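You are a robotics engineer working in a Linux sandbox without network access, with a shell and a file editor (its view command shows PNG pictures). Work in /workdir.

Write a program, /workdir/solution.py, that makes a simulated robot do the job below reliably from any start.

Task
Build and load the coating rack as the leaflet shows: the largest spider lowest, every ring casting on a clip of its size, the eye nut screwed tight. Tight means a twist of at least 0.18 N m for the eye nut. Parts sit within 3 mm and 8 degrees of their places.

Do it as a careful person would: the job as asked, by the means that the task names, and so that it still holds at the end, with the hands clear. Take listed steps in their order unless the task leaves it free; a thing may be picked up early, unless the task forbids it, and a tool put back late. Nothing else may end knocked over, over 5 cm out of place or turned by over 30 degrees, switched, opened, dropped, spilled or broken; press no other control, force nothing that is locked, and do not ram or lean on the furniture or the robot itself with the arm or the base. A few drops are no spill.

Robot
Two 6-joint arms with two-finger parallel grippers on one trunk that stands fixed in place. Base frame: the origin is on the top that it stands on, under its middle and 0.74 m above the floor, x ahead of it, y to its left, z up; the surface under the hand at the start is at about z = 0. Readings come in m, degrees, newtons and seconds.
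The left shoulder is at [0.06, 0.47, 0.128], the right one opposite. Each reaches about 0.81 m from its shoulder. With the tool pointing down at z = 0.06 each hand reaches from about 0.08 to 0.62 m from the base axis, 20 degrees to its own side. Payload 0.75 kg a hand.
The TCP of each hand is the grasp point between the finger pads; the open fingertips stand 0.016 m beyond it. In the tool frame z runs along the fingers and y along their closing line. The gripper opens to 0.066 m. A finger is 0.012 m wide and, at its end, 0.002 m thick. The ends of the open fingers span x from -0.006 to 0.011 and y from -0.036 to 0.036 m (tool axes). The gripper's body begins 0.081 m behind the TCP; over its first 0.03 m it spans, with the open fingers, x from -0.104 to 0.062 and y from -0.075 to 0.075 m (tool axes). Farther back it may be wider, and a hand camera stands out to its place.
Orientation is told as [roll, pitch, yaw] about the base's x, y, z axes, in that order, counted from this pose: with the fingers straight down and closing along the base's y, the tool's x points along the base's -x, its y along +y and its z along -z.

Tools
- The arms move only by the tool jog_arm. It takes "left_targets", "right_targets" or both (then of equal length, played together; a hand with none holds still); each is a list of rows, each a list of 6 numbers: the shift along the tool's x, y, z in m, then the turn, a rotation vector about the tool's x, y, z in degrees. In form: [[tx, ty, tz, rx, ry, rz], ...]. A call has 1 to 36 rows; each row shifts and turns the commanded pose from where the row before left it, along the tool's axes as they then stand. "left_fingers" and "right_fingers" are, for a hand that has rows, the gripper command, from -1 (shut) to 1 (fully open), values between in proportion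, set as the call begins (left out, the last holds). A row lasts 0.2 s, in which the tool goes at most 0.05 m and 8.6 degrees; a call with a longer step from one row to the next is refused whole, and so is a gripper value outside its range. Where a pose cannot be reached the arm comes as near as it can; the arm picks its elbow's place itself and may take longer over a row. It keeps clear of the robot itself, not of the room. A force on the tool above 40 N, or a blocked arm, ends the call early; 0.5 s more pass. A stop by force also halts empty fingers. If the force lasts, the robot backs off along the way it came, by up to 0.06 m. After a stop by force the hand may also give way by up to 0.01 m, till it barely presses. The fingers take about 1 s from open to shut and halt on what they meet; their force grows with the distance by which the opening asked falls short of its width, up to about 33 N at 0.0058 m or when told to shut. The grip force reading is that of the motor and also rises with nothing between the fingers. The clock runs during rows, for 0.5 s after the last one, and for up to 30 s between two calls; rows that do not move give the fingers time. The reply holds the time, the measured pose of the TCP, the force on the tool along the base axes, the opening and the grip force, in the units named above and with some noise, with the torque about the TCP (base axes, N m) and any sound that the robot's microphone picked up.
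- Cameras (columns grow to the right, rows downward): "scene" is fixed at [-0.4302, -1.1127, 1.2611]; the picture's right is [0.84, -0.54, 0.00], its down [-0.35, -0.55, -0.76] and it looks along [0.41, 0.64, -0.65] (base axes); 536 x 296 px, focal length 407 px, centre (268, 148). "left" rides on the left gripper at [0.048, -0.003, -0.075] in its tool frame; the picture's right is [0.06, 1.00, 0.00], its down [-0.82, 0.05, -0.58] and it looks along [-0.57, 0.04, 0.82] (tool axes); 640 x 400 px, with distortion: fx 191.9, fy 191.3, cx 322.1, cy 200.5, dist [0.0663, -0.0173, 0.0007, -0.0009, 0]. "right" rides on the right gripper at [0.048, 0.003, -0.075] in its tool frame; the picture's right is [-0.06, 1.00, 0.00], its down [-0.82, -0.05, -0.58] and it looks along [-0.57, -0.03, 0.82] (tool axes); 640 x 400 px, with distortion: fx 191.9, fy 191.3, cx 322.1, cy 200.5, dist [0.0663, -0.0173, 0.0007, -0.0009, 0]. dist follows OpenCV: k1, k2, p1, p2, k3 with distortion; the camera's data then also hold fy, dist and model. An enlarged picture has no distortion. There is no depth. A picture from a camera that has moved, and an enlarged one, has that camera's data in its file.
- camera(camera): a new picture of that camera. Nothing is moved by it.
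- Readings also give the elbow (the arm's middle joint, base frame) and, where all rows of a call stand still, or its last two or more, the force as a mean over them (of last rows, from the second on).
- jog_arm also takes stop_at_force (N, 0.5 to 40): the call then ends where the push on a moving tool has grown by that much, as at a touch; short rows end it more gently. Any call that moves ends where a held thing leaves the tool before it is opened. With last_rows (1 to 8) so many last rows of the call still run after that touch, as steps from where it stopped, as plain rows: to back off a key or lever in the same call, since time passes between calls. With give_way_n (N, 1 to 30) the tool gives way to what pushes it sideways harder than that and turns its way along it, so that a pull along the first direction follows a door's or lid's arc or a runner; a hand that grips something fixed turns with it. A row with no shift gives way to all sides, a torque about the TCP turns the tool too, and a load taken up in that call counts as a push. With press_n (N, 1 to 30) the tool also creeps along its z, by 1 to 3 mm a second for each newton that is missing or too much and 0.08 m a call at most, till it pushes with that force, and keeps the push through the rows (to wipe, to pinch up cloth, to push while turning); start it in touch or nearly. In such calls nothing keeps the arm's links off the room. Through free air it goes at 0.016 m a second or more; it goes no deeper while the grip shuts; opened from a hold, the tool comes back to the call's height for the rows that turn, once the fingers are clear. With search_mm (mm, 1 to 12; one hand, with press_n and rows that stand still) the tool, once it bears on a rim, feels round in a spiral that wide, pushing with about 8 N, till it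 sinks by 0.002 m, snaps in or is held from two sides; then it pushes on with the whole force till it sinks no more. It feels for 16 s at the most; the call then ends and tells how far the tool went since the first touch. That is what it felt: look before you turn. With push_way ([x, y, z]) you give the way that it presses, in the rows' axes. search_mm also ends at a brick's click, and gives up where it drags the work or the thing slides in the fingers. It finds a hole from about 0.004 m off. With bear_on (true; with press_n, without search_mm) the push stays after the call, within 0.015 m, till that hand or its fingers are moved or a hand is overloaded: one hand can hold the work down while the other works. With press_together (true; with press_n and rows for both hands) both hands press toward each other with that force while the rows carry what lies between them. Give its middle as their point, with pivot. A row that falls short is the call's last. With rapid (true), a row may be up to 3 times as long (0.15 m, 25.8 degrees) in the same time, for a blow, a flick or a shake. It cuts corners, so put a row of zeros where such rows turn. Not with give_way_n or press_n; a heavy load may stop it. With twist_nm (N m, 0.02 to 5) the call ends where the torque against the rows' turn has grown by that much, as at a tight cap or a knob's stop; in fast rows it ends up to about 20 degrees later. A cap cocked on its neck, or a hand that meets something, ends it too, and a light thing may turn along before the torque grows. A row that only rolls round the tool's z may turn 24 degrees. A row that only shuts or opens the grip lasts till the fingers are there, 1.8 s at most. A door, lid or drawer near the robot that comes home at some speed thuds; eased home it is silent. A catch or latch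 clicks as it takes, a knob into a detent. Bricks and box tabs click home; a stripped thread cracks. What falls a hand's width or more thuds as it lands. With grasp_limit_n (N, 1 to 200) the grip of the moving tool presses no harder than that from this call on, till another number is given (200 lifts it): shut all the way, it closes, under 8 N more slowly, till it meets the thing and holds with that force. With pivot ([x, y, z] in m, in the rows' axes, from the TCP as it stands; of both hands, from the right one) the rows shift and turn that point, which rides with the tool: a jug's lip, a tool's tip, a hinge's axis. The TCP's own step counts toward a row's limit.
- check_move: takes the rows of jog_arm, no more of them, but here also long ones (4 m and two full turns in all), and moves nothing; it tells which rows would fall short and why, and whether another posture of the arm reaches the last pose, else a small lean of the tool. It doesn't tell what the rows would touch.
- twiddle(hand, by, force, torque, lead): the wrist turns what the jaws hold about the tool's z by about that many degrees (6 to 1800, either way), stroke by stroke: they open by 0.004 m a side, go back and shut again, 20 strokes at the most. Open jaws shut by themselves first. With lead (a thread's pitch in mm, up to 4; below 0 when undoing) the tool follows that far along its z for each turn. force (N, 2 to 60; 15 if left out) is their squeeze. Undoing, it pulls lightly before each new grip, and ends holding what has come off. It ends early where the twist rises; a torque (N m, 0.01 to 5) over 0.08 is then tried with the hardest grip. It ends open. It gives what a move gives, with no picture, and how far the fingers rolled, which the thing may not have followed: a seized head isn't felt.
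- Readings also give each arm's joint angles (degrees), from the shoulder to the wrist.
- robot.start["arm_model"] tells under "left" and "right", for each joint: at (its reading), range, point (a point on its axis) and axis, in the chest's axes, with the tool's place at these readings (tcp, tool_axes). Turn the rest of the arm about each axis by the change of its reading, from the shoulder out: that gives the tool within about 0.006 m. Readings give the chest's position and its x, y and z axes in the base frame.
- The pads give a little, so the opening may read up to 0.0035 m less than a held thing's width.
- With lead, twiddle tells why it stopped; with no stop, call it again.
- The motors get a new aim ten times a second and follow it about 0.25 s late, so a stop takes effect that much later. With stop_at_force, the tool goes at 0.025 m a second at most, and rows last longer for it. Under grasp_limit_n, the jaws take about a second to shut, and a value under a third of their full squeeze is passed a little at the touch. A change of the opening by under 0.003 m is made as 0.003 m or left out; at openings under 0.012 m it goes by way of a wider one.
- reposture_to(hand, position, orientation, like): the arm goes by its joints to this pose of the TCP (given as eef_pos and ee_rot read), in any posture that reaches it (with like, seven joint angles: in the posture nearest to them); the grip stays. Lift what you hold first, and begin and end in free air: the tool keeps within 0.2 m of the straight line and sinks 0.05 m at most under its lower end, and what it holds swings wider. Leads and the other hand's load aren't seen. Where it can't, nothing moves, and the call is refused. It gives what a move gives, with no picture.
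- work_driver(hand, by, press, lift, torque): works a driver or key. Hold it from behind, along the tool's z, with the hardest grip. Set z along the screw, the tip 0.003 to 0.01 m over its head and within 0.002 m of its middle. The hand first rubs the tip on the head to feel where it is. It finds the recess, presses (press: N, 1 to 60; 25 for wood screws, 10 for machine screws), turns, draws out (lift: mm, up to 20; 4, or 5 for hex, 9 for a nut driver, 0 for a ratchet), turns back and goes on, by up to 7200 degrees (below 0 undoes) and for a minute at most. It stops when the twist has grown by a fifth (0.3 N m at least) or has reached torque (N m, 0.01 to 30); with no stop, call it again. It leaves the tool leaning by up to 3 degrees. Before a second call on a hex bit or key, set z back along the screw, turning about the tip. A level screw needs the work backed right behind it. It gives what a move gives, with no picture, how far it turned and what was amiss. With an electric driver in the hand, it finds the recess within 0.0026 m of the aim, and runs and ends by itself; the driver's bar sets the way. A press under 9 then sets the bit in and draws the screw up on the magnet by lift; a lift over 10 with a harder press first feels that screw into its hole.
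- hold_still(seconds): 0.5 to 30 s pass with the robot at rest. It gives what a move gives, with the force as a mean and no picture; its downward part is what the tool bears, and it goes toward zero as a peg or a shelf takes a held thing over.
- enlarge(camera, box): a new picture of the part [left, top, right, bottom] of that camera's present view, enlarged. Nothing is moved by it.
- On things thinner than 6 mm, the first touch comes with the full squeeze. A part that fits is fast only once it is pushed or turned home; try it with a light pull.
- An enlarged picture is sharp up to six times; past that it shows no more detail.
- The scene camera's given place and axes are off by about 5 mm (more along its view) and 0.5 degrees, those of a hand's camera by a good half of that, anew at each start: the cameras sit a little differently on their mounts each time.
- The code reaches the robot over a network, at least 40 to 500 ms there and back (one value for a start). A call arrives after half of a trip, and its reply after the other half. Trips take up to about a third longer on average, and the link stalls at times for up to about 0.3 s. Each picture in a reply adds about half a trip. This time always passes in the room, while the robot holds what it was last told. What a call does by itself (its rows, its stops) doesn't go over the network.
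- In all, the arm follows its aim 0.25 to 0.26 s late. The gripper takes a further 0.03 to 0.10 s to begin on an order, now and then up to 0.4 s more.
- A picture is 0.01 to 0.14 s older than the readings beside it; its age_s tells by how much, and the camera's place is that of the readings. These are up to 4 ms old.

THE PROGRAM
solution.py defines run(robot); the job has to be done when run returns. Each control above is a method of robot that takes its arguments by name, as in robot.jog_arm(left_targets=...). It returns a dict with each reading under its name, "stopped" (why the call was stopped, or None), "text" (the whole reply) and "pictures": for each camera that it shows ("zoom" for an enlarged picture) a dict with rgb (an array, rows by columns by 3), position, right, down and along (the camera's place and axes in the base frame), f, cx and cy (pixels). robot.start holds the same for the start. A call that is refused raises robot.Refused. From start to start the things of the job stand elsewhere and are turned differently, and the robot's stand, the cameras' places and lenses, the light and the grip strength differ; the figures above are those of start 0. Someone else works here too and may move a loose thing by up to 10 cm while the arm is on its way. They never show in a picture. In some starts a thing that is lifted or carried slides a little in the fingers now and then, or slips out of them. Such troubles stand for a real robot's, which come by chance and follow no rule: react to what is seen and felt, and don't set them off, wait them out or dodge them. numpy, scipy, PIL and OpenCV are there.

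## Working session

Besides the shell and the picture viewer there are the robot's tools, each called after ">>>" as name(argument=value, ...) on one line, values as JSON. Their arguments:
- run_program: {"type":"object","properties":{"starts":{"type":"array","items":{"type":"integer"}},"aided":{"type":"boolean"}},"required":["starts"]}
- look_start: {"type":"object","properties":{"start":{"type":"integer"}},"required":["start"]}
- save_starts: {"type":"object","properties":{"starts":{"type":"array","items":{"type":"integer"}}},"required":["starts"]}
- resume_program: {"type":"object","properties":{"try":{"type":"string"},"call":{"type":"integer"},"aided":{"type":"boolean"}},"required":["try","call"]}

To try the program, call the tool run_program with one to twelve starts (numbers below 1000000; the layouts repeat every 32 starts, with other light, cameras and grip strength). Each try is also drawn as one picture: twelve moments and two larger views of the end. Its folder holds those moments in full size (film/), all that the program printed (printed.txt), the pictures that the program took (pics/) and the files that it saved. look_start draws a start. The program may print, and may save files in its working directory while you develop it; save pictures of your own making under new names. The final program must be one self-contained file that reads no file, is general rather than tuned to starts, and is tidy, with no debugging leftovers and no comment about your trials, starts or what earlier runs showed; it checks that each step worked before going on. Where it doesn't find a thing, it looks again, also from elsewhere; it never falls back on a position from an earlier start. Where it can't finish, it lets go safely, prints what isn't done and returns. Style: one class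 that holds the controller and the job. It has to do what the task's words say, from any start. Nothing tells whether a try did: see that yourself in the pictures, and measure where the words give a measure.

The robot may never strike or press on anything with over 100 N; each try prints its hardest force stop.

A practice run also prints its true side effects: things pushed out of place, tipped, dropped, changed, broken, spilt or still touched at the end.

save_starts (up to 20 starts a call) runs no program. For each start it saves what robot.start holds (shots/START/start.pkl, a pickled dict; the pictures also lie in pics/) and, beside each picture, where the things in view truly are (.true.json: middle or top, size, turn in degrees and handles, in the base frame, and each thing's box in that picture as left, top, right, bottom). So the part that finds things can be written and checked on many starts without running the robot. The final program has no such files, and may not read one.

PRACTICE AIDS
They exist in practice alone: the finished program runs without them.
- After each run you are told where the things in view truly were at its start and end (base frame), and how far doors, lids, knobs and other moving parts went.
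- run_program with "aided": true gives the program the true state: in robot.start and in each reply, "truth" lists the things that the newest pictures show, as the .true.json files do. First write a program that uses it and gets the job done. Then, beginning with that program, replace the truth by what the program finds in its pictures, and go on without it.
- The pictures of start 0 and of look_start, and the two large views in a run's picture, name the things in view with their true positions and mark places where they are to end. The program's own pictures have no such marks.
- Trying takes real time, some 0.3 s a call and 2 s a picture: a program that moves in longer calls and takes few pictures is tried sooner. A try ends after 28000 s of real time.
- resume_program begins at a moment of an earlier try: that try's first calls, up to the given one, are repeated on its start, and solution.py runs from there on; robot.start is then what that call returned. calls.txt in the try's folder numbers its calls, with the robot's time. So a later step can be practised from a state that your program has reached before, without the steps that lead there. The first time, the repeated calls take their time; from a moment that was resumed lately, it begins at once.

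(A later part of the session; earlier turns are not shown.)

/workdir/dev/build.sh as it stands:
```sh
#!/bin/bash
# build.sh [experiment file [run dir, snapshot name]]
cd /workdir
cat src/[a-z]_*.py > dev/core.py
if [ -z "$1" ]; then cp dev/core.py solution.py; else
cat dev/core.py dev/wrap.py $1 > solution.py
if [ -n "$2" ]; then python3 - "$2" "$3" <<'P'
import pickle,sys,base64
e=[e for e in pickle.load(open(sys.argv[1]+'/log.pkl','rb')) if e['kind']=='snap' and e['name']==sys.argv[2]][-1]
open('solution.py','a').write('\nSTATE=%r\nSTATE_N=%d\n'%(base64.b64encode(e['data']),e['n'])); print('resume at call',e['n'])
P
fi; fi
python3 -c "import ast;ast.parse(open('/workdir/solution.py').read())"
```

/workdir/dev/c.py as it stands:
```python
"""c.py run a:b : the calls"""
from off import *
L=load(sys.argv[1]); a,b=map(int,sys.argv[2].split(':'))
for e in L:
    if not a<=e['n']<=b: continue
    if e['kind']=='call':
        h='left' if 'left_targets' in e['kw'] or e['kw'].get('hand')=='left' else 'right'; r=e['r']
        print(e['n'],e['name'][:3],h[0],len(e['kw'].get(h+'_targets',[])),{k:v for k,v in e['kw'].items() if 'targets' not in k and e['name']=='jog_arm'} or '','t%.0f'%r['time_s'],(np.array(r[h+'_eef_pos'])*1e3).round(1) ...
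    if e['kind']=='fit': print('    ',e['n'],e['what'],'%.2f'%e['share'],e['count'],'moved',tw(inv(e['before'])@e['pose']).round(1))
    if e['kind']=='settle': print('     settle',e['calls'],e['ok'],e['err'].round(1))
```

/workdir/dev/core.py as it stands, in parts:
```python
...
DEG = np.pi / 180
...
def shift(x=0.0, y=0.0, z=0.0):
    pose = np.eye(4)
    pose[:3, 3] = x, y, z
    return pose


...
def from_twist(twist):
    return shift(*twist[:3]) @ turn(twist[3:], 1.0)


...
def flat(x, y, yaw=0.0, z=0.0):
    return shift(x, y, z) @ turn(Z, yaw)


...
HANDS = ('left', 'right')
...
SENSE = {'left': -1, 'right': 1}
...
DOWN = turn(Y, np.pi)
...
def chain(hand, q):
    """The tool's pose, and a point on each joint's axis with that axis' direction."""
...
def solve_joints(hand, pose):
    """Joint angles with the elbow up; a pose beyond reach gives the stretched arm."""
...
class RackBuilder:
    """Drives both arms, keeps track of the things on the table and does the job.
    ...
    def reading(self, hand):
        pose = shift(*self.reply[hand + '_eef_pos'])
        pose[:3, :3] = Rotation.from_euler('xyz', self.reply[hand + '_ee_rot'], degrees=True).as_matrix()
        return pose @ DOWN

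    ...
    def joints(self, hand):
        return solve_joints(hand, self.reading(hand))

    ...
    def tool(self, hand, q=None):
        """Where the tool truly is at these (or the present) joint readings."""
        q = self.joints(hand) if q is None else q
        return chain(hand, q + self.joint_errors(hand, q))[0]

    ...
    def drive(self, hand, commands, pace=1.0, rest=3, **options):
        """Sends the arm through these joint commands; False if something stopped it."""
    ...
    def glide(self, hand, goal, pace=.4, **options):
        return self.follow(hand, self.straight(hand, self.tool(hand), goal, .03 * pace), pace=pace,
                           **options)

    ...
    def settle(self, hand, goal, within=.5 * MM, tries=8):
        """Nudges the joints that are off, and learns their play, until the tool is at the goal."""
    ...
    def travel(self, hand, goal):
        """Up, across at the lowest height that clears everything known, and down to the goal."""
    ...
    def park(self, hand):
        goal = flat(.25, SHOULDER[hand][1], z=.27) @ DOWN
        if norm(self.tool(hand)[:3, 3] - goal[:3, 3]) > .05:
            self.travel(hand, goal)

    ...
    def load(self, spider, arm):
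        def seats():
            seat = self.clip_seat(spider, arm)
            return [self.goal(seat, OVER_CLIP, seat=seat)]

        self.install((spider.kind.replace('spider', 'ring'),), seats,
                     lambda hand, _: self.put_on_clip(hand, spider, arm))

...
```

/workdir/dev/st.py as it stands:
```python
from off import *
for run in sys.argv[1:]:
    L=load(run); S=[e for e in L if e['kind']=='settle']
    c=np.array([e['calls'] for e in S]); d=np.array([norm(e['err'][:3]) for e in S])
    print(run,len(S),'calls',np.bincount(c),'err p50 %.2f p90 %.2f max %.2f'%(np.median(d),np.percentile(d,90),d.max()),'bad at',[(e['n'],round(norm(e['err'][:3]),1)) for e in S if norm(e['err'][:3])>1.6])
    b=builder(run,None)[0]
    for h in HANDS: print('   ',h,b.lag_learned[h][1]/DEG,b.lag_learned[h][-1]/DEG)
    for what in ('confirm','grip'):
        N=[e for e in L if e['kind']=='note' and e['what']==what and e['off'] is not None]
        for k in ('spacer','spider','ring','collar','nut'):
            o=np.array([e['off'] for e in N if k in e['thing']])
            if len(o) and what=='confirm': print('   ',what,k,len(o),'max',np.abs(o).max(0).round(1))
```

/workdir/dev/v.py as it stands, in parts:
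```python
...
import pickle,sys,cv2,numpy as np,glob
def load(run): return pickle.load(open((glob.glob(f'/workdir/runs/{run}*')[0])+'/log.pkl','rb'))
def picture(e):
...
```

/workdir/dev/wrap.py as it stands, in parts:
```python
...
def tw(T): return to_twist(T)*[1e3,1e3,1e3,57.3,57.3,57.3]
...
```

View /workdir/view/a.png

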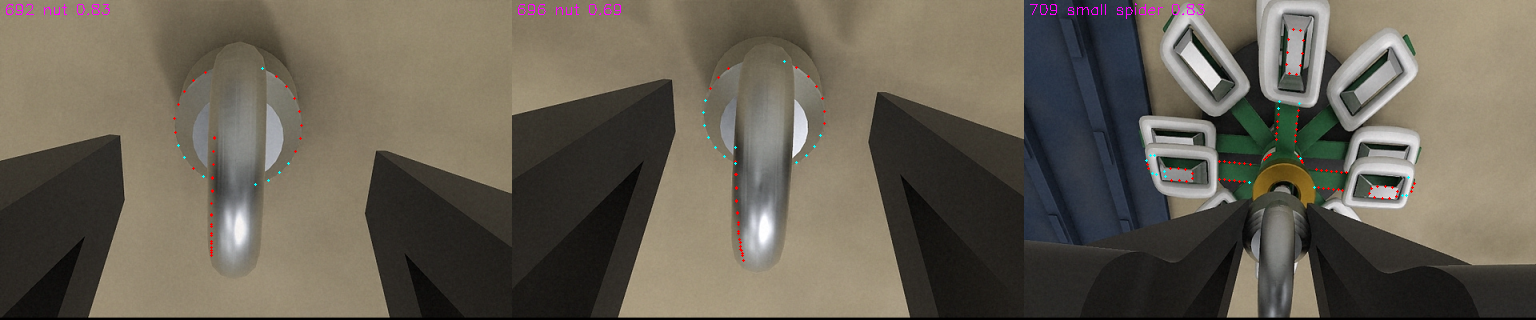

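View /workdir/runs/030_start23/film.png

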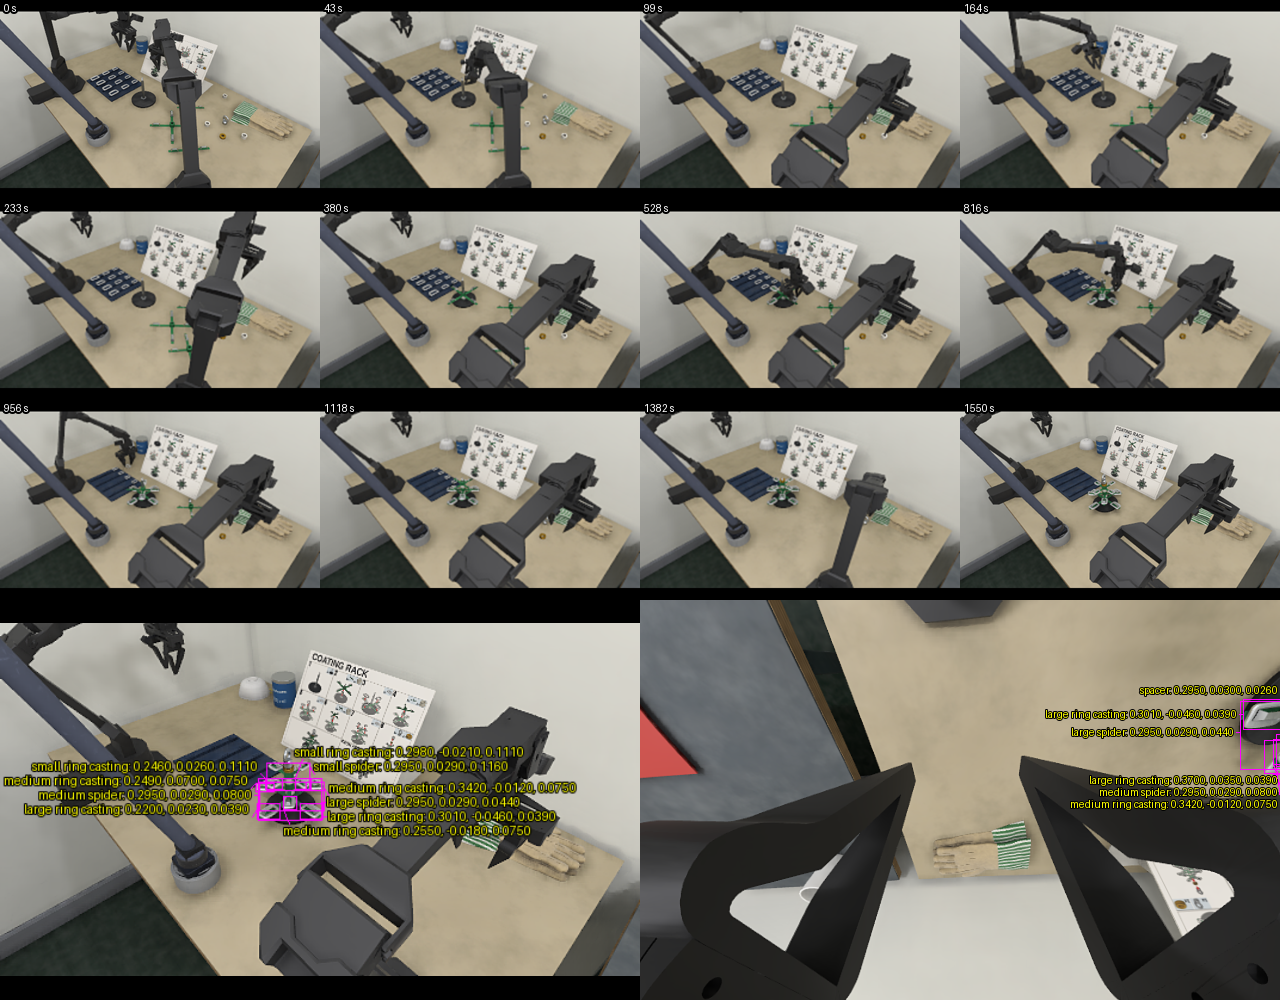

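```bash
cd /workdir && for r in "030_start13 812:850" "030_start2 884:941" "030_start31 768:790"; do echo "== $r"; python3 dev/c.py $r | cut -c1-135 | awk '!/jog . 5 / || NR%3==0 || NR<16'; done
```

```text
== 030_start13 812:850
812 jog r 7  t1646 [ 454.6 -443.9   58.6] [-2.7, -3.5, 17.4] F [0.2, 0.2, -1.6] T [0.01, -0.08, -0.01] w 0.0211 24.4 
813 jog r 36  t1654 [ 359.5 -181.4  210.7] [-2.8, 2.2, 146.7] F [-1.0, -1.4, -1.2] T [-0.04, 0.01, -0.02] w 0.0211 24.5 
814 jog r 13  t1657 [ 306.4 -127.6  180.8] [-2.2, 3.0, -179.6] F [0.0, -0.1, 0.8] T [-0.05, 0.05, -0.01] w 0.0211 23.6 
     815 small spider 0.81 78 moved [-0.9 -0.8 -0.6  0.   0.2 -0.2]
816 jog r 5  t1659 [ 305.8 -128.4  173.2] [-2.0, 3.2, -179.6] F [1.8, 1.7, 0.3] T [-0.05, 0.03, 0.01] w 0.0211 24.1 
817 jog r 4  t1661 [ 306.5 -130.   172.2] [-1.8, 3.2, -179.8] F [0.7, 0.9, 0.0] T [0.04, -0.02, 0.01] w 0.0211 24.1 
818 jog r 4  t1662 [ 305.1 -129.   174.3] [-1.8, 3.1, -179.7] F [-1.0, -1.2, -1.9] T [0.02, -0.07, 0.01] w 0.0211 24.3 
819 jog r 4  t1664 [ 306.6 -128.3  172.1] [-1.8, 3.1, -179.7] F [-0.9, -1.1, -0.7] T [0.03, -0.06, -0.01] w 0.0211 24.3 
820 jog r 4  t1666 [ 305.9 -128.1  172.7] [-1.9, 3.0, -179.7] F [1.7, 2.5, 0.0] T [-0.02, -0.02, -0.02] w 0.0211 24.0 
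821 jog r 4  t1667 [ 306.2 -129.   172.9] [-1.7, 3.2, -179.7] F [1.5, 2.6, 0.0] T [0.07, -0.02, -0.02] w 0.0211 24.4 
     settle 5 True [ 0.7 -0.  -0.1 -0.2  0.1  0.2]
822 jog r 5  t1669 [ 307.3 -128.5  162.7] [-2.1, 3.0, -179.7] F [0.2, 2.5, 6.2] T [-0.04, 0.07, -0.01] w 0.0211 24.0 
823 jog r 5  t1671 [ 307.2 -128.4  162.8] [-2.0, 3.3, -179.7] F [2.4, 3.2, -0.1] T [0.08, 0.07, -0.06] w 0.0211 24.6 
824 jog r 7  t1673 [ 307.1 -127.5  162.9] [-0.1, 4.5, -146.3] F [2.5, 4.3, -2.6] T [0.11, -0.02, -0.14] w 0.0213 24.2 
825 jog r 5  t1674 [ 307.7 -128.2  162.9] [-1.2, 4.4, -164.5] F [4.6, 4.9, -1.7] T [0.04, -0.04, 0.07] w 0.0211 23.7 
828 jog r 5  t1680 [ 307.1 -132.5  162.6] [-3.7, 1.3, 135.4] F [1.0, -0.6, -0.8] T [0.03, -0.09, 0.04] w 0.0211 23.9 
831 jog r 5  t1685 [ 303.9 -131.4  162.6] [-2.7, -2.5, 75.9] F [-2.4, -2.8, 3.0] T [-0.18, 0.05, 0.04] w 0.0205 24.4 
834 jog r 5  t1690 [ 300.1 -127.9  162.3] [1.2, -3.5, 16.1] F [-1.7, 2.4, -2.6] T [-0.1, 0.0, 0.03] w 0.0203 24.0 
837 jog r 5  t1696 [ 294.8 -122.   163.4] [4.1, -0.4, -42.7] F [0.0, 5.9, -3.2] T [0.04, 0.02, 0.05] w 0.0052 24.0 
840 jog r 5  t1701 [ 305.2 -128.5  163.4] [2.9, 3.4, -103.9] F [3.2, 4.2, -3.5] T [-0.03, -0.09, 0.06] w 0.0055 23.6 
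841 jog r 2 {'right_fingers': 0.5757575757575757} t1703 [ 304.5 -129.4  163.1] [2.8, 3.1, -104.4] F [1.4, 1.4, -0.1] T [-0.06, -0.01, 0
842 jog r 2  t1704 [ 307.8 -130.3  180.3] [2.7, 2.9, -104.4] F [-1.0, -1.9, -1.3] T [0.03, -0.09, -0.01] w 0.052 0.0 
843 jog r 16  t1708 [ 304.8 -128.5  182.4] [2.7, -2.4, -15.4] F [-2.5, -1.1, 0.4] T [-0.08, 0.06, -0.07] w 0.0525 1.2 
844 jog r 17  t1712 [ 307.4 -127.9  183.2] [-2.8, -3.2, 75.4] F [0.7, 1.3, 0.1] T [-0.08, 0.0, 0.01] w 0.052 0.0 
845 jog r 4  t1714 [ 307.5 -128.1  181.6] [-2.6, -3.0, 75.4] F [0.8, -0.1, 0.8] T [0.09, 0.0, 0.02] w 0.052 0.1 
846 jog r 4  t1715 [ 307.9 -128.8  181.1] [-2.9, -2.9, 75.4] F [1.1, 2.1, 0.6] T [-0.04, 0.04, -0.02] w 0.052 0.1 
     settle 2 True [-0.4 -0.5 -1.4  0.1 -0.1  0.1]
847 jog r 2 {'right_fingers': -1.0} t1717 [ 305.1 -126.6  180.9] [-2.6, -3.0, 75.4] F [-0.5, 3.7, 2.3] T [-0.06, 0.08, -0.03] w 0.0 18.
848 jog l 2 {'left_fingers': 0.5757575757575757} t1718 [243.5 465.  273.1] [-3.1, 2.0, 4.9] F [0.8, 0.6, -0.2] T [-0.04, 0.05, -0.03] w
849 jog r 2 {'right_fingers': 0.5757575757575757} t1720 [ 307.7 -129.   180.1] [-2.9, -2.9, 75.4] F [2.0, 1.6, 1.2] T [-0.1, 0.0, 0.01]
850 jog r 22  t1725 [ 261.5 -469.7  273.9] [-1.6, -3.8, 1.4] F [1.7, 0.7, 0.4] T [0.01, 0.01, 0.02] w 0.0515 0.1 
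== 030_start2 884:941
== 030_start31 768:790
768 jog l 6  t1510 [169.    5.2  17. ] [2.2, -3.1, -9.3] F [-0.8, 0.6, 1.1] T [0.05, 0.02, 0.03] w 0.0362 0.1 
769 jog l 4  t1511 [169.4   4.5  17.1] [2.1, -3.2, -9.3] F [0.5, 2.2, 0.6] T [0.04, -0.02, 0.01] w 0.0362 0.1 
770 jog l 4  t1513 [169.8   3.8  17.4] [2.0, -3.2, -9.2] F [-0.6, 2.4, 0.0] T [0.01, 0.0, -0.03] w 0.0362 0.0 
771 jog l 4  t1514 [169.8   2.8  18.2] [1.8, -3.3, -9.2] F [-0.3, 3.0, 0.4] T [-0.04, 0.01, -0.02] w 0.0362 0.2 
     settle 3 True [ 0.3  0.6  0.2  0.1 -0.1 -0.1]
772 jog l 2 {'left_fingers': -1.0} t1516 [169.8   1.9  18.1] [1.7, -3.3, -9.2] F [0.4, 1.0, 2.8] T [0.09, 0.01, 0.02] w 0.021 28.3 
773 jog l 7  t1518 [169.5   2.6  53.3] [1.4, -3.5, -8.7] F [-1.3, -0.3, -2.9] T [-0.04, -0.03, -0.01] w 0.021 28.7 
774 jog l 36  t1526 [307.1 146.4 208.2] [-2.6, 3.5, -168.3] F [2.3, -4.1, 0.6] T [0.07, 0.09, 0.02] w 0.021 28.2 
775 jog l 8  t1529 [313.5 159.1 176.1] [-3.6, 2.4, 179.2] F [-0.2, 0.1, 0.7] T [0.03, 0.04, -0.01] w 0.021 27.7 
     776 small spider 0.84 81 moved [ 1.6  0.9 -0.6  0.2 -0.2 -0.7]
777 jog l 5  t1531 [311.5 160.5 169.9] [-3.3, 2.5, 179.2] F [1.4, -2.3, -0.4] T [0.1, 0.04, 0.01] w 0.021 27.6 
778 jog l 4  t1532 [313.1 160.  170.7] [-3.1, 2.6, 179.1] F [-1.5, 1.2, -1.0] T [0.04, 0.02, 0.0] w 0.021 28.2 
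779 jog l 4  t1534 [313.  159.6 170.8] [-3.1, 2.7, 178.9] F [-0.9, 2.1, -1.6] T [0.02, 0.01, -0.01] w 0.021 27.9 
     settle 2 True [ 0.1 -0.3 -0.3 -0.1  0.2  0.2]
780 jog l 5  t1535 [310.7 158.8 164.3] [-2.8, 2.8, 178.6] F [-2.2, 0.8, 11.3] T [0.07, 0.07, 0.0] w 0.021 27.7 
781 jog l 6  t1537 [313.3 158.4 161.2] [-2.8, 2.9, -177.0] F [-2.2, 1.1, 0.6] T [0.03, 0.1, 0.01] w 0.021 28.3 
782 jog l 6  t1539 [314.1 158.8 159. ] [-2.9, 2.8, 178.9] F [1.6, -2.0, 6.3] T [0.0, 0.11, 0.05] w 0.0205 28.3 
783 jog l 36  t1547 [311.9 159.9 153.6] [-0.5, -4.2, 62.3] F [-0.1, 0.6, 4.4] T [0.14, 0.06, -0.42] w 0.0222 27.9 
784 jog l 8  t1549 [311.7 160.2 153.5] [-3.0, -2.9, 103.5] F [0.3, 1.2, 1.2] T [-0.16, 0.19, -0.42] w 0.0222 28.2 
786 jog l 5  t1552 [305.1 157.5 152.9] [0.1, -3.8, 66.6] F [-4.7, -0.3, 2.8] T [0.09, 0.03, 0.14] w 0.0027 28.5 
787 jog l 3  t1554 [304.3 157.2 152. ] [0.4, -3.8, 64.5] F [-5.0, 1.5, 0.6] T [0.03, 0.04, 0.13] w 0.0026 27.7 
788 jog l 3  t1555 [304.2 157.2 151.9] [0.5, -3.9, 62.8] F [-6.6, 1.6, 4.5] T [0.05, -0.02, 0.15] w 0.0027 27.5 
789 jog l 3  t1556 [304.2 157.3 151.9] [0.6, -3.8, 60.9] F [-6.3, 2.1, 4.4] T [0.03, -0.08, 0.19] w 0.0027 27.4 
790 jog l 3  t1557 [304.2 157.4 151.9] [0.7, -3.9, 59.0] F [-6.3, 1.5, 4.7] T [0.05, -0.12, 0.17] w 0.0027 27.8 
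```

```bash
cd /workdir && ls runs/030_start2/ ; tail -3 runs/030_start2/printed.txt; ls -d runs/030_start2*; sed -i "s#glob.glob(f'/workdir/runs/{run}\*')\[0\]#sorted(glob.glob(f'/workdir/runs/{run}*'),key=len)[0]#" dev/v.py; python3 dev/c.py 030_start2 880:941 | cut -c1-135 | awk '!/jog . 5 / || NR%3==0 || NR<16'; ls runs/030_start31/film | head -20
```

```text
calls.txt
film
film.png
log.pkl
pics
printed.txt
solution.py
844LN> 865N  |18 |9Stopping: the eye nut is not on its stud.
Not done: eye nut not tight.
cpu 83 calls 941
runs/030_start2
runs/030_start23
880 jog r 6  t1899 [313.2 -37.6 170.4] [1.6, -2.9, -57.3] F [0.7, 1.1, 0.9] T [-0.03, 0.03, 0.05] w 0.0207 32.9 
881 jog r 4  t1900 [312.9 -36.7 174.4] [1.9, -2.9, -57.2] F [0.9, 0.3, -1.8] T [0.06, -0.01, -0.01] w 0.0207 33.0 
882 jog r 4  t1902 [312.4 -37.4 170.1] [1.7, -3.0, -57.1] F [-0.1, 0.9, -0.9] T [0.05, -0.01, 0.0] w 0.0207 32.9 
883 jog r 4  t1904 [314.4 -38.3 173.1] [1.7, -2.9, -57.5] F [0.0, 1.3, -2.4] T [0.03, -0.08, -0.02] w 0.0207 32.5 
884 jog r 4  t1905 [311.6 -36.9 173.2] [1.7, -2.9, -57.1] F [0.6, 0.5, -1.1] T [-0.01, 0.03, -0.03] w 0.0207 33.0 
885 jog r 4  t1907 [312.  -36.3 169.6] [1.4, -3.0, -57.1] F [-1.5, -1.9, -0.5] T [0.08, 0.01, 0.01] w 0.0207 32.8 
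886 jog r 4  t1908 [312.9 -37.8 170.8] [1.4, -3.1, -57.3] F [1.2, 1.5, -2.0] T [0.02, 0.02, -0.01] w 0.0207 32.5 
887 jog r 4  t1910 [312.2 -37.2 173.7] [2.0, -2.8, -57.3] F [2.0, 4.2, -0.5] T [-0.04, 0.05, 0.01] w 0.0207 33.5 
888 jog r 4  t1912 [312.1 -37.2 173.8] [2.0, -2.8, -57.3] F [-1.7, -2.2, 0.3] T [0.06, 0.04, 0.0] w 0.0207 32.9 
     settle 8 False [ 0.2 -0.6 -2.  -0.2  0.1  0. ]
889 jog r 6  t1914 [311.4 -36.6 162.8] [1.9, -2.8, -57.1] F [0.6, 0.7, -0.2] T [-0.09, 0.04, 0.01] w 0.0207 32.5 
890 jog r 5  t1916 [311.6 -36.3 161.6] [1.9, -2.8, -57.1] F [-1.2, 0.2, 8.1] T [-0.13, 0.15, 0.0] w 0.0207 32.7 
891 jog r 36  t1924 [315.1 -37.7 160.7] [1.7, 2.8, -169.9] F [1.8, 3.3, 9.5] T [-0.03, 0.39, -0.49] w 0.0221 32.7 
892 jog r 6  t1926 [313.4 -37.5 160.9] [2.8, 1.5, -141.2] F [0.4, 1.7, 8.4] T [-0.17, 0.19, -0.37] w 0.0221 32.4 
893 jog r 5  t1927 [315.3 -39.8 160.9] [2.4, 2.0, -158.0] F [-2.0, -5.4, 4.5] T [0.43, 0.28, 0.1] w 0.0221 32.9 
894 jog r 3  t1929 [315.4 -40.1 160.9] [2.4, 2.0, -160.1] F [-1.9, -5.6, 4.0] T [0.42, 0.26, 0.07] w 0.0221 33.3 
895 jog r 3  t1930 [315.7 -40.2 160.9] [2.3, 2.1, -162.4] F [-2.2, -5.3, 4.9] T [0.48, 0.2, 0.11] w 0.0218 33.0 
896 jog r 5  t1932 [316.8 -42.3 161.2] [1.7, 2.8, 178.0] F [-2.2, -5.5, 8.8] T [0.33, 0.13, 0.13] w 0.0218 32.9 
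899 jog r 5  t1938 [308.2 -37.1 162.2] [-1.7, 3.0, 118.5] F [-4.5, -6.0, 3.1] T [0.16, -0.31, 0.06] w 0.0218 33.6 
902 jog r 5  t1943 [299.  -30.6 161.4] [-3.0, -0.3, 59.8] F [-6.2, 0.2, 2.2] T [-0.06, -0.52, 0.11] w 0.0139 33.1 
905 jog r 5  t1949 [294.8 -25.  159.6] [-0.6, -2.4, 0.6] F [-2.8, 6.2, 3.8] T [0.09, 0.07, 0.13] w 0.0048 33.1 
908 jog r 5  t1954 [303.6 -29.3 159.3] [2.2, -2.2, -60.9] F [0.1, 6.1, 2.2] T [0.02, -0.06, 0.07] w 0.0048 33.1 
911 jog r 2 {'right_fingers': 0.5757575757575757} t1960 [314.4 -37.2 159. ] [3.0, -1.0, -99.7] F [-0.5, -0.9, 0.0] T [0.09, -0.04, 0.01
912 jog r 2  t1961 [312.5 -38.5 180.7] [3.3, -0.8, -100.1] F [0.6, 0.5, -1.5] T [0.09, -0.01, 0.0] w 0.0517 0.1 
913 jog r 17  t1965 [311.  -37.8 185.3] [-0.7, -3.4, -10.5] F [-1.5, -2.4, -0.1] T [-0.08, 0.05, -0.05] w 0.0524 1.5 
914 jog r 17  t1970 [312.5 -36.6 186.2] [-3.5, 0.4, 79.9] F [0.1, -0.6, -0.1] T [0.0, 0.02, -0.02] w 0.0517 0.0 
915 jog r 4  t1971 [312.5 -36.8 181.3] [-3.3, 0.8, 80.0] F [0.3, 0.3, 2.2] T [-0.02, 0.01, 0.01] w 0.0517 0.1 
916 jog r 4  t1973 [312.5 -36.6 179.5] [-3.3, 0.9, 80.0] F [0.5, 0.5, 1.3] T [-0.06, 0.04, 0.02] w 0.0517 0.1 
917 jog r 4  t1974 [312.5 -36.7 178.1] [-3.3, 0.9, 80.0] F [2.5, 2.9, 0.4] T [-0.03, 0.05, -0.04] w 0.0517 0.1 
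     settle 3 True [-0.3  0.2 -0.4 -0.1 -0.1  0.1]
918 jog r 2 {'right_fingers': -1.0} t1976 [310.6 -34.7 178. ] [-3.3, 0.8, 80.5] F [2.2, 3.8, 0.0] T [-0.01, 0.21, 0.02] w 0.0071 33.0 
919 jog r 5  t1978 [310.6 -34.7 177.9] [-3.4, 0.7, 80.5] F [2.4, 5.6, 1.4] T [-0.07, 0.17, 0.05] w 0.0071 32.3 
922 jog r 5  t1984 [321.7 -43.1 178.2] [-2.8, -2.9, 19.7] F [1.7, -2.6, -5.5] T [0.29, -0.04, 0.1] w 0.0071 32.7 
925 jog r 5  t1989 [316.6 -42.  178.1] [0.8, -3.7, -39.8] F [-0.6, -2.5, -0.6] T [-0.02, -0.04, 0.07] w 0.0071 33.0 
928 jog r 5  t1995 [304.4 -34.5 177.8] [3.1, -0.9, -98.3] F [-4.5, -0.9, -5.8] T [0.01, -0.2, 0.08] w 0.0071 32.8 
929 jog r 2 {'right_fingers': 0.5757575757575757} t1996 [313.9 -38.8 178.3] [3.3, -0.6, -99.9] F [-0.6, -0.7, -1.1] T [0.09, -0.06, -0.
930 jog r 2  t1998 [314.1 -37.6 181. ] [3.3, -0.6, -99.9] F [-2.2, -3.0, -1.2] T [0.08, 0.02, 0.04] w 0.0513 0.0 
931 jog r 16  t2002 [314.1 -37.7 182.6] [-0.5, -3.3, -10.4] F [1.1, 2.2, 1.8] T [-0.03, 0.05, -0.04] w 0.0513 0.4 
932 jog r 17  t2006 [314.2 -34.5 186.6] [-3.6, -0.4, 78.3] F [3.2, 5.9, 4.7] T [0.06, 0.18, -0.24] w 0.0513 0.0 
933 jog r 4  t2008 [314.2 -34.2 186.6] [-3.6, -0.4, 78.8] F [2.3, 5.1, 7.9] T [0.12, 0.24, -0.22] w 0.0513 0.1 
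934 jog r 4  t2009 [314.8 -34.7 185.8] [-3.8, -0.3, 78.9] F [3.7, 6.0, 8.5] T [0.03, 0.28, -0.17] w 0.0513 0.0 
935 jog r 4  t2011 [315.1 -34.9 184.8] [-3.7, -0.2, 78.9] F [6.0, 8.8, 13.1] T [-0.02, 0.44, -0.17] w 0.051 0.1 
936 jog r 4  t2012 [315.1 -35.  184.6] [-3.6, -0.2, 78.9] F [5.8, 6.6, 12.1] T [0.04, 0.41, -0.27] w 0.051 0.1 
     settle 4 False [-2.5 -2.  -7.5  0.2 -1.1  1.2]
937 jog r 2 {'right_fingers': -1.0} t2014 [311.8 -37.6 174. ] [-2.8, 2.0, 80.6] F [-0.7, -0.9, 0.2] T [0.05, -0.06, 0.01] w 0.0 25.7 
938 jog l 2 {'left_fingers': 0.5757575757575757} t2016 [246.7 470.4 269.8] [1.0, 0.5, 1.0] F [-0.2, -1.1, -1.0] T [0.06, -0.08, 0.0] w 
939 jog r 2 {'right_fingers': 0.5757575757575757} t2018 [321.5 -42.6 173.3] [-3.2, 1.9, 79.1] F [5.0, 3.3, 4.0] T [-0.07, 0.23, -0.03] 
940 rep r 0  t2019 [322.5 -42.4 170.8] [-3.4, 1.8, 79.4] F [6.9, 0.6, 8.7] T [-0.04, 0.44, 0.03] w 0.0517 0.1 
941 jog r 26  t2025 [ 255.6 -476.1  269.3] [-3.5, 0.2, 2.9] F [0.8, -0.1, 1.7] T [-0.05, 0.02, 0.03] w 0.0524 0.0 
00_0s.png
01_53s.png
02_100s.png
03_181s.png
04_261s.png
05_408s.png
06_562s.png
07_822s.png
08_969s.png
09_1197s.png
10_1401s.png
11_1650s.png
```

```bash
cd /workdir && cat > dev/jq.py <<'P'
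"""jq.py run a:b : commanded and read joints"""
from off import *
def series(run):
    L=load(run); aim=None; b=RackBuilder.__new__(RackBuilder); out=[]
    for e in L:
        if e['kind']=='snap': aim={h:p.copy() for h,p in pickle.loads(zlib.decompress(e['data']))['aim'].items()}
        if e['kind']!='call' or aim is None: continue
        b.reply=e['r']
        for h in HANDS:
            rows=e['kw'].get(h+'_targets')
            if e['name']=='reposture_to' and e['kw']['hand']==h:
                aim[h]=shift(*e['kw']['position']); aim[h][:3,:3]=Rotation.from_euler('xyz',e['kw']['orientation'],degrees=True).as_matrix(); aim[h]=aim[h]@DOWN
            if rows:
                for r in rows: aim[h]=aim[h]@from_twist(np.r_[r[:3],np.array(r[3:])*DEG])
                if e['r']['stopped']: aim[h]=b.reading(h)
                out.append((e['n'],h,len(rows),solve_joints(h,aim[h]),b.joints(h),e))
    return out
if __name__=='__main__':
    a,z=map(int,sys.argv[2].split(':')); lc=lq=0
    for n,h,k,c,q,e in series(sys.argv[1]):
        if a<=n<=z: print(n,h[0],k,'dcmd',((c-lc)/DEG).round(2),'dq',((q-lq)/DEG).round(2),'lag',((c-q)/DEG).round(2))
        if n==z: print(q/DEG,e['r'][h+'_joint angles'])
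        lc,lq=c,q
P
python3 dev/jq.py 030_start23 693:705; python3 dev/jq.py 030_start2 880:888;  python3 dev/st.py 030_start2 030_start4 030_start13 030_start23 030_start31 | grep -v confirm
```

```text
693 l 6 dcmd [-0.04  0.94  2.65  0.4  -3.04  1.3 ] dq [-0.01  1.34  1.45  0.35 -2.31  1.41] lag [-0.1  -0.54  0.49 -0.18 -0.4  -0.1 ]
694 l 4 dcmd [ 0.15 -2.11 -0.2  -0.58  0.2   0.07] dq [ 0.01 -0.27  0.04 -0.37  0.    0.09] lag [ 0.04 -2.39  0.25 -0.4  -0.2  -0.11]
695 l 4 dcmd [ 0.01  2.2   0.18  0.15 -0.16  0.09] dq [-0.01  0.3   0.48  0.01 -0.78  0.06] lag [ 0.06 -0.49 -0.05 -0.25  0.42 -0.09]
697 l 6 dcmd [-0.25  0.25  1.62  0.47 -2.11  4.7 ] dq [ 0.02  0.85  0.55  0.44 -0.9   4.76] lag [-0.22 -1.09  1.02 -0.22 -0.79 -0.15]
698 l 4 dcmd [-0.07 -1.95 -0.4  -0.59  0.39 -0.42] dq [ 0.02 -0.33 -0.14 -0.46 -0.2  -0.46] lag [-0.31 -2.7   0.76 -0.35 -0.2  -0.11]
699 l 4 dcmd [-0.05 -0.11  0.19  0.58 -0.17  0.1 ] dq [-0.02 -0.21  0.22  0.06 -0.15  0.26] lag [-0.33 -2.6   0.73  0.16 -0.22 -0.27]
700 l 4 dcmd [-0.04  1.14  0.23  0.05 -0.16  0.26] dq [-0.07  0.03  0.43  0.43 -0.19  0.02] lag [-0.3  -1.5   0.53 -0.21 -0.18 -0.03]
701 l 4 dcmd [ 0.33 -1.22  0.24 -0.52 -0.12  0.02] dq [ 0.01 -0.53  0.83 -0.35 -0.4   0.18] lag [ 0.02 -2.2  -0.06 -0.38  0.09 -0.19]
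702 l 4 dcmd [ 0.01  2.1  -1.29  0.14  0.11 -0.3 ] dq [-0.01  0.02 -0.27  0.03 -0.28 -0.21] lag [ 0.04 -0.12 -1.08 -0.27  0.48 -0.28]
703 l 4 dcmd [-0.01  0.12  1.4   0.03  0.18  0.26] dq [-0.02  0.31  1.01  0.12  0.23 -0.1 ] lag [ 0.05 -0.31 -0.69 -0.36  0.43  0.08]
704 l 4 dcmd [-0.02 -2.25 -1.25 -0.13 -0.23 -0.1 ] dq [ 0.02 -0.01 -2.11 -0.29  0.42  0.07] lag [ 0.01 -2.55  0.18 -0.21 -0.21 -0.09]
705 l 4 dcmd [0.02 2.39 0.77 0.34 0.42 0.07] dq [-0.    0.33  1.33  0.31 -0.18 -0.04] lag [ 0.03 -0.49 -0.39 -0.18  0.39  0.01]
[ 75.    48.06  54.93   2.63  77.4  -71.3 ] [75.0, 48.1, 0.0, 54.8, 2.6, 77.5, -71.3]
880 r 6 dcmd [-0.38  1.88  1.32 -0.13 -1.44 -0.18] dq [-0.49  0.29  1.5   0.01 -1.58 -0.08] lag [-0.02 -0.19  0.01 -0.23 -0.45  0.01]
881 r 4 dcmd [ 0.49 -1.77 -0.96 -0.01  0.15 -0.  ] dq [ 0.14 -0.03 -0.71 -0.14  0.47 -0.01] lag [ 0.33 -1.92 -0.25 -0.1  -0.77  0.02]
882 r 4 dcmd [-0.23  0.94  0.8   0.1   0.01 -0.01] dq [ 0.01 -0.07  0.94  0.01 -0.65 -0.04] lag [ 0.1  -0.9  -0.39 -0.   -0.11  0.05]
883 r 4 dcmd [-0.26 -1.01 -0.59  0.01  0.09 -0.04] dq [-0.29  0.06 -0.67  0.09  0.57  0.08] lag [ 0.12 -1.98 -0.3  -0.08 -0.59 -0.08]
884 r 4 dcmd [0.48 0.99 0.49 0.09 0.01 0.08] dq [ 0.36 -0.05  0.07  0.   -0.02 -0.04] lag [ 0.24 -0.93  0.12  0.01 -0.57  0.05]
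885 r 4 dcmd [-0.35  0.9   0.09  0.   -0.14 -0.04] dq [-0.03  0.43 -0.03  0.05 -0.09 -0.01] lag [-0.09 -0.46  0.24 -0.05 -0.62  0.01]
886 r 4 dcmd [-0.04 -1.83  0.07 -0.17 -0.07 -0.01] dq [-0.14 -0.16  0.04 -0.09  0.17  0.05] lag [ 0.01 -2.13  0.27 -0.13 -0.86 -0.04]
887 r 4 dcmd [ 0.34 -0.09  0.06  0.14 -0.14  0.05] dq [ 0.11 -0.52  0.32 -0.02 -0.46  0.11] lag [ 0.24 -1.7   0.01  0.03 -0.54 -0.1 ]
888 r 4 dcmd [-0.31  1.7  -0.6  -0.02  0.18  0.11] dq [ 0.01 -0.01 -0.   -0.    0.01  0.01] lag [-0.07  0.01 -0.6   0.01 -0.37 -0.  ]
[ 61.14  29.51  57.92  -3.42  92.14 118.25] [61.1, 29.5, 0.0, 57.9, -3.4, 92.1, 118.2]
030_start2 97 calls [20 23 21 18  5  1  3  0  6] err p50 0.77 p90 1.60 max 8.12 bad at [(223, np.float64(1.8)), (234, np.float64(1.7)), (278, np.float64(1.8)), (343, np.float64(1.7)), (440, np.float64(1.7)), (776, np.float64(2.1)), (784, np.float64(1.7)), (814, np.float64(1.7)), (888, np.float64(2.1)), (936, np.float64(8.1))]
    left [ 0.17 -0.01  0.62  0.21 -0.13  0.19] [-0.21 -0.34  0.02 -0.03 -0.4  -0.32]
    right [ 0.12  0.24  0.27  0.02 -0.29  0.01] [-0.02  0.11  0.05 -0.07 -0.34 -0.08]
030_start4 104 calls [12 29 24 19  9  2  3  2  4] err p50 0.77 p90 1.49 max 3.38 bad at [(263, np.float64(1.7)), (287, np.float64(1.6)), (510, np.float64(1.9)), (564, np.float64(1.7)), (597, np.float64(2.8)), (607, np.float64(1.7)), (656, np.float64(1.9)), (818, np.float64(3.4))]
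    left [-0.04  0.25 -0.17  0.17  0.06 -0.02] [-0.16 -0.03 -0.38  0.02  0.03 -0.26]
    right [-0.1   0.14 -0.21  0.16  0.36 -0.11] [-0.37  0.07 -0.45  0.13  0.07 -0.5 ]
030_start13 95 calls [27 21 16 12  9  5  2  2  1] err p50 0.71 p90 1.59 max 4.71 bad at [(222, np.float64(1.8)), (230, np.float64(1.8)), (377, np.float64(1.8)), (403, np.float64(1.6)), (413, np.float64(4.7)), (466, np.float64(1.6)), (541, np.float64(1.8)), (612, np.float64(1.8)), (734, np.float64(1.7))]
    left [ 0.07  0.27  0.05 -0.07  0.16  0.09] [-0.01 -0.02 -0.46  0.03  0.04  0.03]
    right [ 0.02  0.31 -0.16 -0.07 -0.04  0.13] [-0.19  0.17 -0.27 -0.25 -0.09 -0.07]
030_start23 79 calls [22 11 16 11  5  6  1  3  4] err p50 0.74 p90 1.63 max 7.14 bad at [(410, np.float64(1.8)), (471, np.float64(1.6)), (480, np.float64(1.6)), (490, np.float64(1.7)), (565, np.float64(1.7)), (591, np.float64(1.7)), (675, np.float64(1.6)), (695, np.float64(2.2)), (705, np.float64(5.0)), (738, np.float64(7.1))]
    left [ 0.17  0.18  0.02 -0.08  0.22  0.08] [-0.07 -0.25 -0.38 -0.45  0.21 -0.13]
    right [ 0.02  0.28  0.05  0.15 -0.06  0.04] [-0.05  0.09 -0.39  0.14 -0.22  0.05]
030_start31 86 calls [22 20 23 10  3  2  3  1  2] err p50 0.72 p90 1.64 max 7.17 bad at [(142, np.float64(1.8)), (186, np.float64(1.7)), (341, np.float64(1.8)), (386, np.float64(1.9)), (399, np.float64(1.8)), (408, np.float64(2.1)), (528, np.float64(2.2)), (583, np.float64(2.2)), (848, np.float64(7.2))]
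    left [ 0.29  0.29 -0.08 -0.01 -0.14  0.21] [ 0.14  0.1  -0.34 -0.05 -0.07  0.11]
    right [ 0.17 -0.05  0.02  0.02  0.07  0.03] [ 0.09 -0.15 -0.02 -0.05  0.06 -0.  ]
```

```bash
cd /workdir && cat > dev/x11.py <<'P'
def experiment(b):
    h='right'; np.set_printoptions(precision=2)
    def rows(r):
        for x in r: b.aim[h]=b.aim[h]@from_twist(np.r_[x[:3],np.array(x[3:])*DEG])
        b.reply=b.robot.jog_arm(**{h+'_targets':r+[[0]*6]*3})
        return ((solve_joints(h,b.aim[h])-b.joints(h))/DEG)[[1,2,4]]
    for place in ((.31,-.0,.25),(.3,-.3,.15)):
        b.travel(h,shift(*place)@DOWN); print(place,b.joints(h)/DEG)
        for d in (3,-3,3,-3):
            q=solve_joints(h,b.aim[h]); b.drive(h,[q+np.array([0,d,d*.4,0,d*.3,0])*DEG])
            out=[((solve_joints(h,b.aim[h])-b.joints(h))/DEG)[[1,2,4]],rows([[0]*6]*6)]
            for k in range(3): out.append(rows([[0,0,0,0,0,2],[0,0,0,0,0,-2]]*2))
            print(d,*out)
P
dev/build.sh dev/x11.py
```

```text
(no output)
```

>>> run_program(starts=[2], aided=true)

```text
start 2: the program ran to its end; ended at 98 s after 43 calls; force stops 0; side effects: none; picture: runs/031_start2/film.png
truly, at the start (base frame, m): spacer middle [0.437, -0.401, 0.008], turned -100.0 degrees; large spider middle [0.285, -0.275, 0.01], turned -45.0 degrees; large ring casting middle [0.218, 0.099, 0.023], turned 31.0 degrees; spacer middle [0.465, -0.447, 0.008], turned -64.0 degrees; medium spider middle [0.26, -0.487, 0.01], turned -59.0 degrees; medium ring casting middle [0.217, 0.253, 0.023], turned 31.0 degrees; medium ring casting middle [0.251, 0.196, 0.023], turned 31.0 degrees; medium ring casting middle [0.285, 0.139, 0.023], turned 31.0 degrees; spacer middle [0.427, -0.547, 0.008],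 turned -128.0 degrees; small spider middle [0.444, -0.255, 0.01], turned -45.0 degrees; small ring casting middle [0.241, 0.344, 0.023], turned 31.0 degrees; small ring casting middle [0.275, 0.287, 0.023], turned 31.0 degrees; small ring casting middle [0.31, 0.231, 0.023], turned 31.0 degrees; small ring casting middle [0.344, 0.174, 0.023], turned 31.0 degrees; brass collar middle [0.582, -0.282, 0.005], turned -172.0 degrees; eye nut middle [0.494, -0.531, 0.008], turned 85.0 degrees
truly, at the end (base frame, m): spacer middle [0.437, -0.401, 0.008], turned -100.0 degrees; large spider middle [0.285, -0.275, 0.01], turned -45.0 degrees; large ring casting middle [0.218, 0.099, 0.023], turned 31.0 degrees; spacer middle [0.465, -0.447, 0.008], turned -64.0 degrees; medium spider middle [0.26, -0.487, 0.01], turned -59.0 degrees; medium ring casting middle [0.217, 0.253, 0.023], turned 31.0 degrees; medium ring casting middle [0.251, 0.196, 0.023], turned 31.0 degrees; medium ring casting middle [0.285, 0.139, 0.023], turned 31.0 degrees; small spider middle [0.444, -0.255, 0.01], turned -45.0 degrees; small ring casting middle [0.241, 0.344, 0.023], turned 31.0 degrees; small ring casting middle [0.275, 0.287, 0.023], turned 31.0 degrees; small ring casting middle [0.31, 0.231, 0.023], turned 31.0 degrees; small ring casting middle [0.344, 0.174, 0.023], turned 31.0 degrees; brass collar middle [0.582, -0.282, 0.005], turned -172.0 degrees; eye nut middle [0.494, -0.531, 0.008], turned 85.0 degrees; coating rack foot middle [0.31, -0.04, 0.074], turned -90.0 degrees
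(0.31, -0.0, 0.25) [ 60.56  33.34  36.41  -0.55 100.54  62.65]
3 [ 0.26 -0.5   0.09] [ 0.22 -0.5   0.04] [ 0.07 -0.27 -0.09] [-0.13  0.07 -0.32] [-0.26  0.29 -0.64]
-3 [-1.82 -1.88 -0.03] [-1.77 -1.78 -0.05] [-1.66 -1.73 -0.04] [-1.59 -1.76  0.11] [-1.5  -0.95 -0.18]
3 [ 0.33 -0.31  0.14] [ 0.31 -0.36  0.08] [ 0.25 -0.33  0.01] [ 0.01  0.09 -0.52] [ 0.08 -0.27  0.12]
-3 [-2.52 -1.61 -0.23] [-2.54 -1.27 -0.41] [-2.   -1.47 -0.13] [-2.1  -0.53 -0.66] [-1.99 -0.2  -0.96]
(0.3, -0.3, 0.15) [ 35.28 -10.   116.24  -0.06  73.68  35.39]
3 [-0.04 -0.13  0.19] [-0.07 -0.17  0.11] [-0.11 -0.14 -0.15] [-0.12 -0.18 -0.14] [-0.13 -0.2  -0.1 ]
-3 [-0.93 -0.86 -0.5 ] [-0.81 -0.78 -0.48] [-0.75 -0.77 -0.07] [-0.77 -0.68 -0.06] [-0.72 -0.64 -0.  ]
3 [-0.15  0.1   0.  ] [-0.14 -0.02  0.05] [-0.21 -0.17  0.06] [-0.23 -0.2   0.02] [-0.24 -0.23  0.04]
-3 [-1.32 -0.7  -0.27] [-1.33 -0.52 -0.3 ] [-1.02 -0.42 -0.15] [-0.95 -0.41 -0.09] [-0.82 -0.54 -0.01]
cpu 0 calls 43
```

```bash
cd /workdir && cat > dev/x12.py <<'P'
def experiment(b):
    np.set_printoptions(precision=2)
    drive=b.drive
    def rdrive(hand,commands,**k):
        q=commands[0]; b.aim[hand]=aim=chain(hand,q)[0]
        b.reply=b.robot.reposture_to(hand=hand, position=aim[:3, 3].tolist(),
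                orientation=Rotation.from_matrix((aim @ DOWN)[:3, :3]).as_euler('xyz', True).tolist(),like=(np.insert(q,2,0)/DEG).tolist())
        if show: print('    ',(q-b.joints(hand))/DEG,b.reply['time_s'])
        return True
    for h in HANDS:
      for mode in ('jog','rep'):
        r=np.random.default_rng(0); b.lag_learned[h]*=0; out=[]
        for k in range(10):
            g=flat(r.uniform(.28,.33),-SENSE[h]*r.uniform(-.02,.08),r.uniform(-1,1),r.uniform(.2,.22))@DOWN
            if k==0: b.travel(h,shift(z=.02)@g)
            else: b.glide(h,shift(z=.02)@g,1)
            b.glide(h,g); n=b.robot.n; show=(k==1 and h=='right')
            if mode=='rep': b.drive=rdrive
            b.settle(h,g); b.drive=drive
            out.append('%d:%.1f'%(b.robot.n-n,norm(tw(inv(g)@b.tool(h))[:3])))
        print(h,mode,round(b.joints(h)[2]/DEG),*out)
      b.park(h)
P
dev/build.sh dev/x12.py
```

```text
(no output)
```

>>> run_program(starts=[23], aided=true)

```text
start 23: the program ran to its end; ended at 4 s after 2 calls; force stops 0; side effects: none; picture: runs/032_start23/film.png
truly, at the start (base frame, m): spacer middle [0.407, -0.287, 0.008], turned -103.0 degrees; large spider middle [0.285, -0.175, 0.01], turned -45.0 degrees; large ring casting middle [0.213, 0.401, 0.023], turned 1.0 degrees; large ring casting middle [0.213, 0.335, 0.023], turned 1.0 degrees; large ring casting middle [0.214, 0.269, 0.023], turned 1.0 degrees; large ring casting middle [0.215, 0.203, 0.023], turned 1.0 degrees; spacer middle [0.644, -0.229, 0.008], turned 118.0 degrees; medium spider middle [0.239, -0.318, 0.01], turned -39.0 degrees; medium ring casting middle [0.291, 0.402, 0.023], turned 1.0 degrees; medium ring casting middle [0.291, 0.336, 0.023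], turned 1.0 degrees; medium ring casting middle [0.292, 0.27, 0.023], turned 1.0 degrees; medium ring casting middle [0.293, 0.204, 0.023], turned 1.0 degrees; spacer middle [0.466, -0.442, 0.008], turned -150.0 degrees; small spider middle [0.445, -0.155, 0.01], turned -45.0 degrees; small ring casting middle [0.359, 0.403, 0.023], turned 1.0 degrees; small ring casting middle [0.359, 0.337, 0.023], turned 1.0 degrees
truly, at the end (base frame, m): spacer middle [0.407, -0.287, 0.008], turned -103.0 degrees; large spider middle [0.285, -0.175, 0.01], turned -45.0 degrees; large ring casting middle [0.213, 0.401, 0.023], turned 1.0 degrees; large ring casting middle [0.213, 0.335, 0.023], turned 1.0 degrees; large ring casting middle [0.214, 0.269, 0.023], turned 1.0 degrees; large ring casting middle [0.215, 0.203, 0.023], turned 1.0 degrees; spacer middle [0.644, -0.229, 0.008], turned 118.0 degrees; medium spider middle [0.239, -0.318, 0.01], turned -39.0 degrees; medium ring casting middle [0.291, 0.402, 0.023], turned 1.0 degrees; medium ring casting middle [0.291, 0.336, 0.023], turned 1.0 degrees; medium ring casting middle [0.292, 0.27, 0.023], turned 1.0 degrees; medium ring casting middle [0.293, 0.204, 0.023], turned 1.0 degrees; spacer middle [0.466, -0.442, 0.008], turned -150.0 degrees; small spider middle [0.445, -0.155, 0.01], turned -45.0 degrees; small ring casting middle [0.359, 0.403, 0.023], turned 1.0 degrees; small ring casting middle [0.359, 0.337, 0.023], turned 1.0 degrees
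  # 2 ['rm can: row 10 (row 10: the arm would meet the other arm; short by 0.012 m and 4.0 degrees)']
Traceback (most recent call last):
  File "solution.py", line 1633, in run
    try: experiment(b)
         ~~~~~~~~~~^^^
  File "solution.py", line 1651, in experiment
    if k==0: b.travel(h,shift(z=.02)@g)
             ~~~~~~~~^^^^^^^^^^^^^^^^^^
  File "solution.py", line 737, in travel
    raise RuntimeError(f'the {hand} arm was stopped on its way')
RuntimeError: the left arm was stopped on its way
cpu 0 calls 2
```

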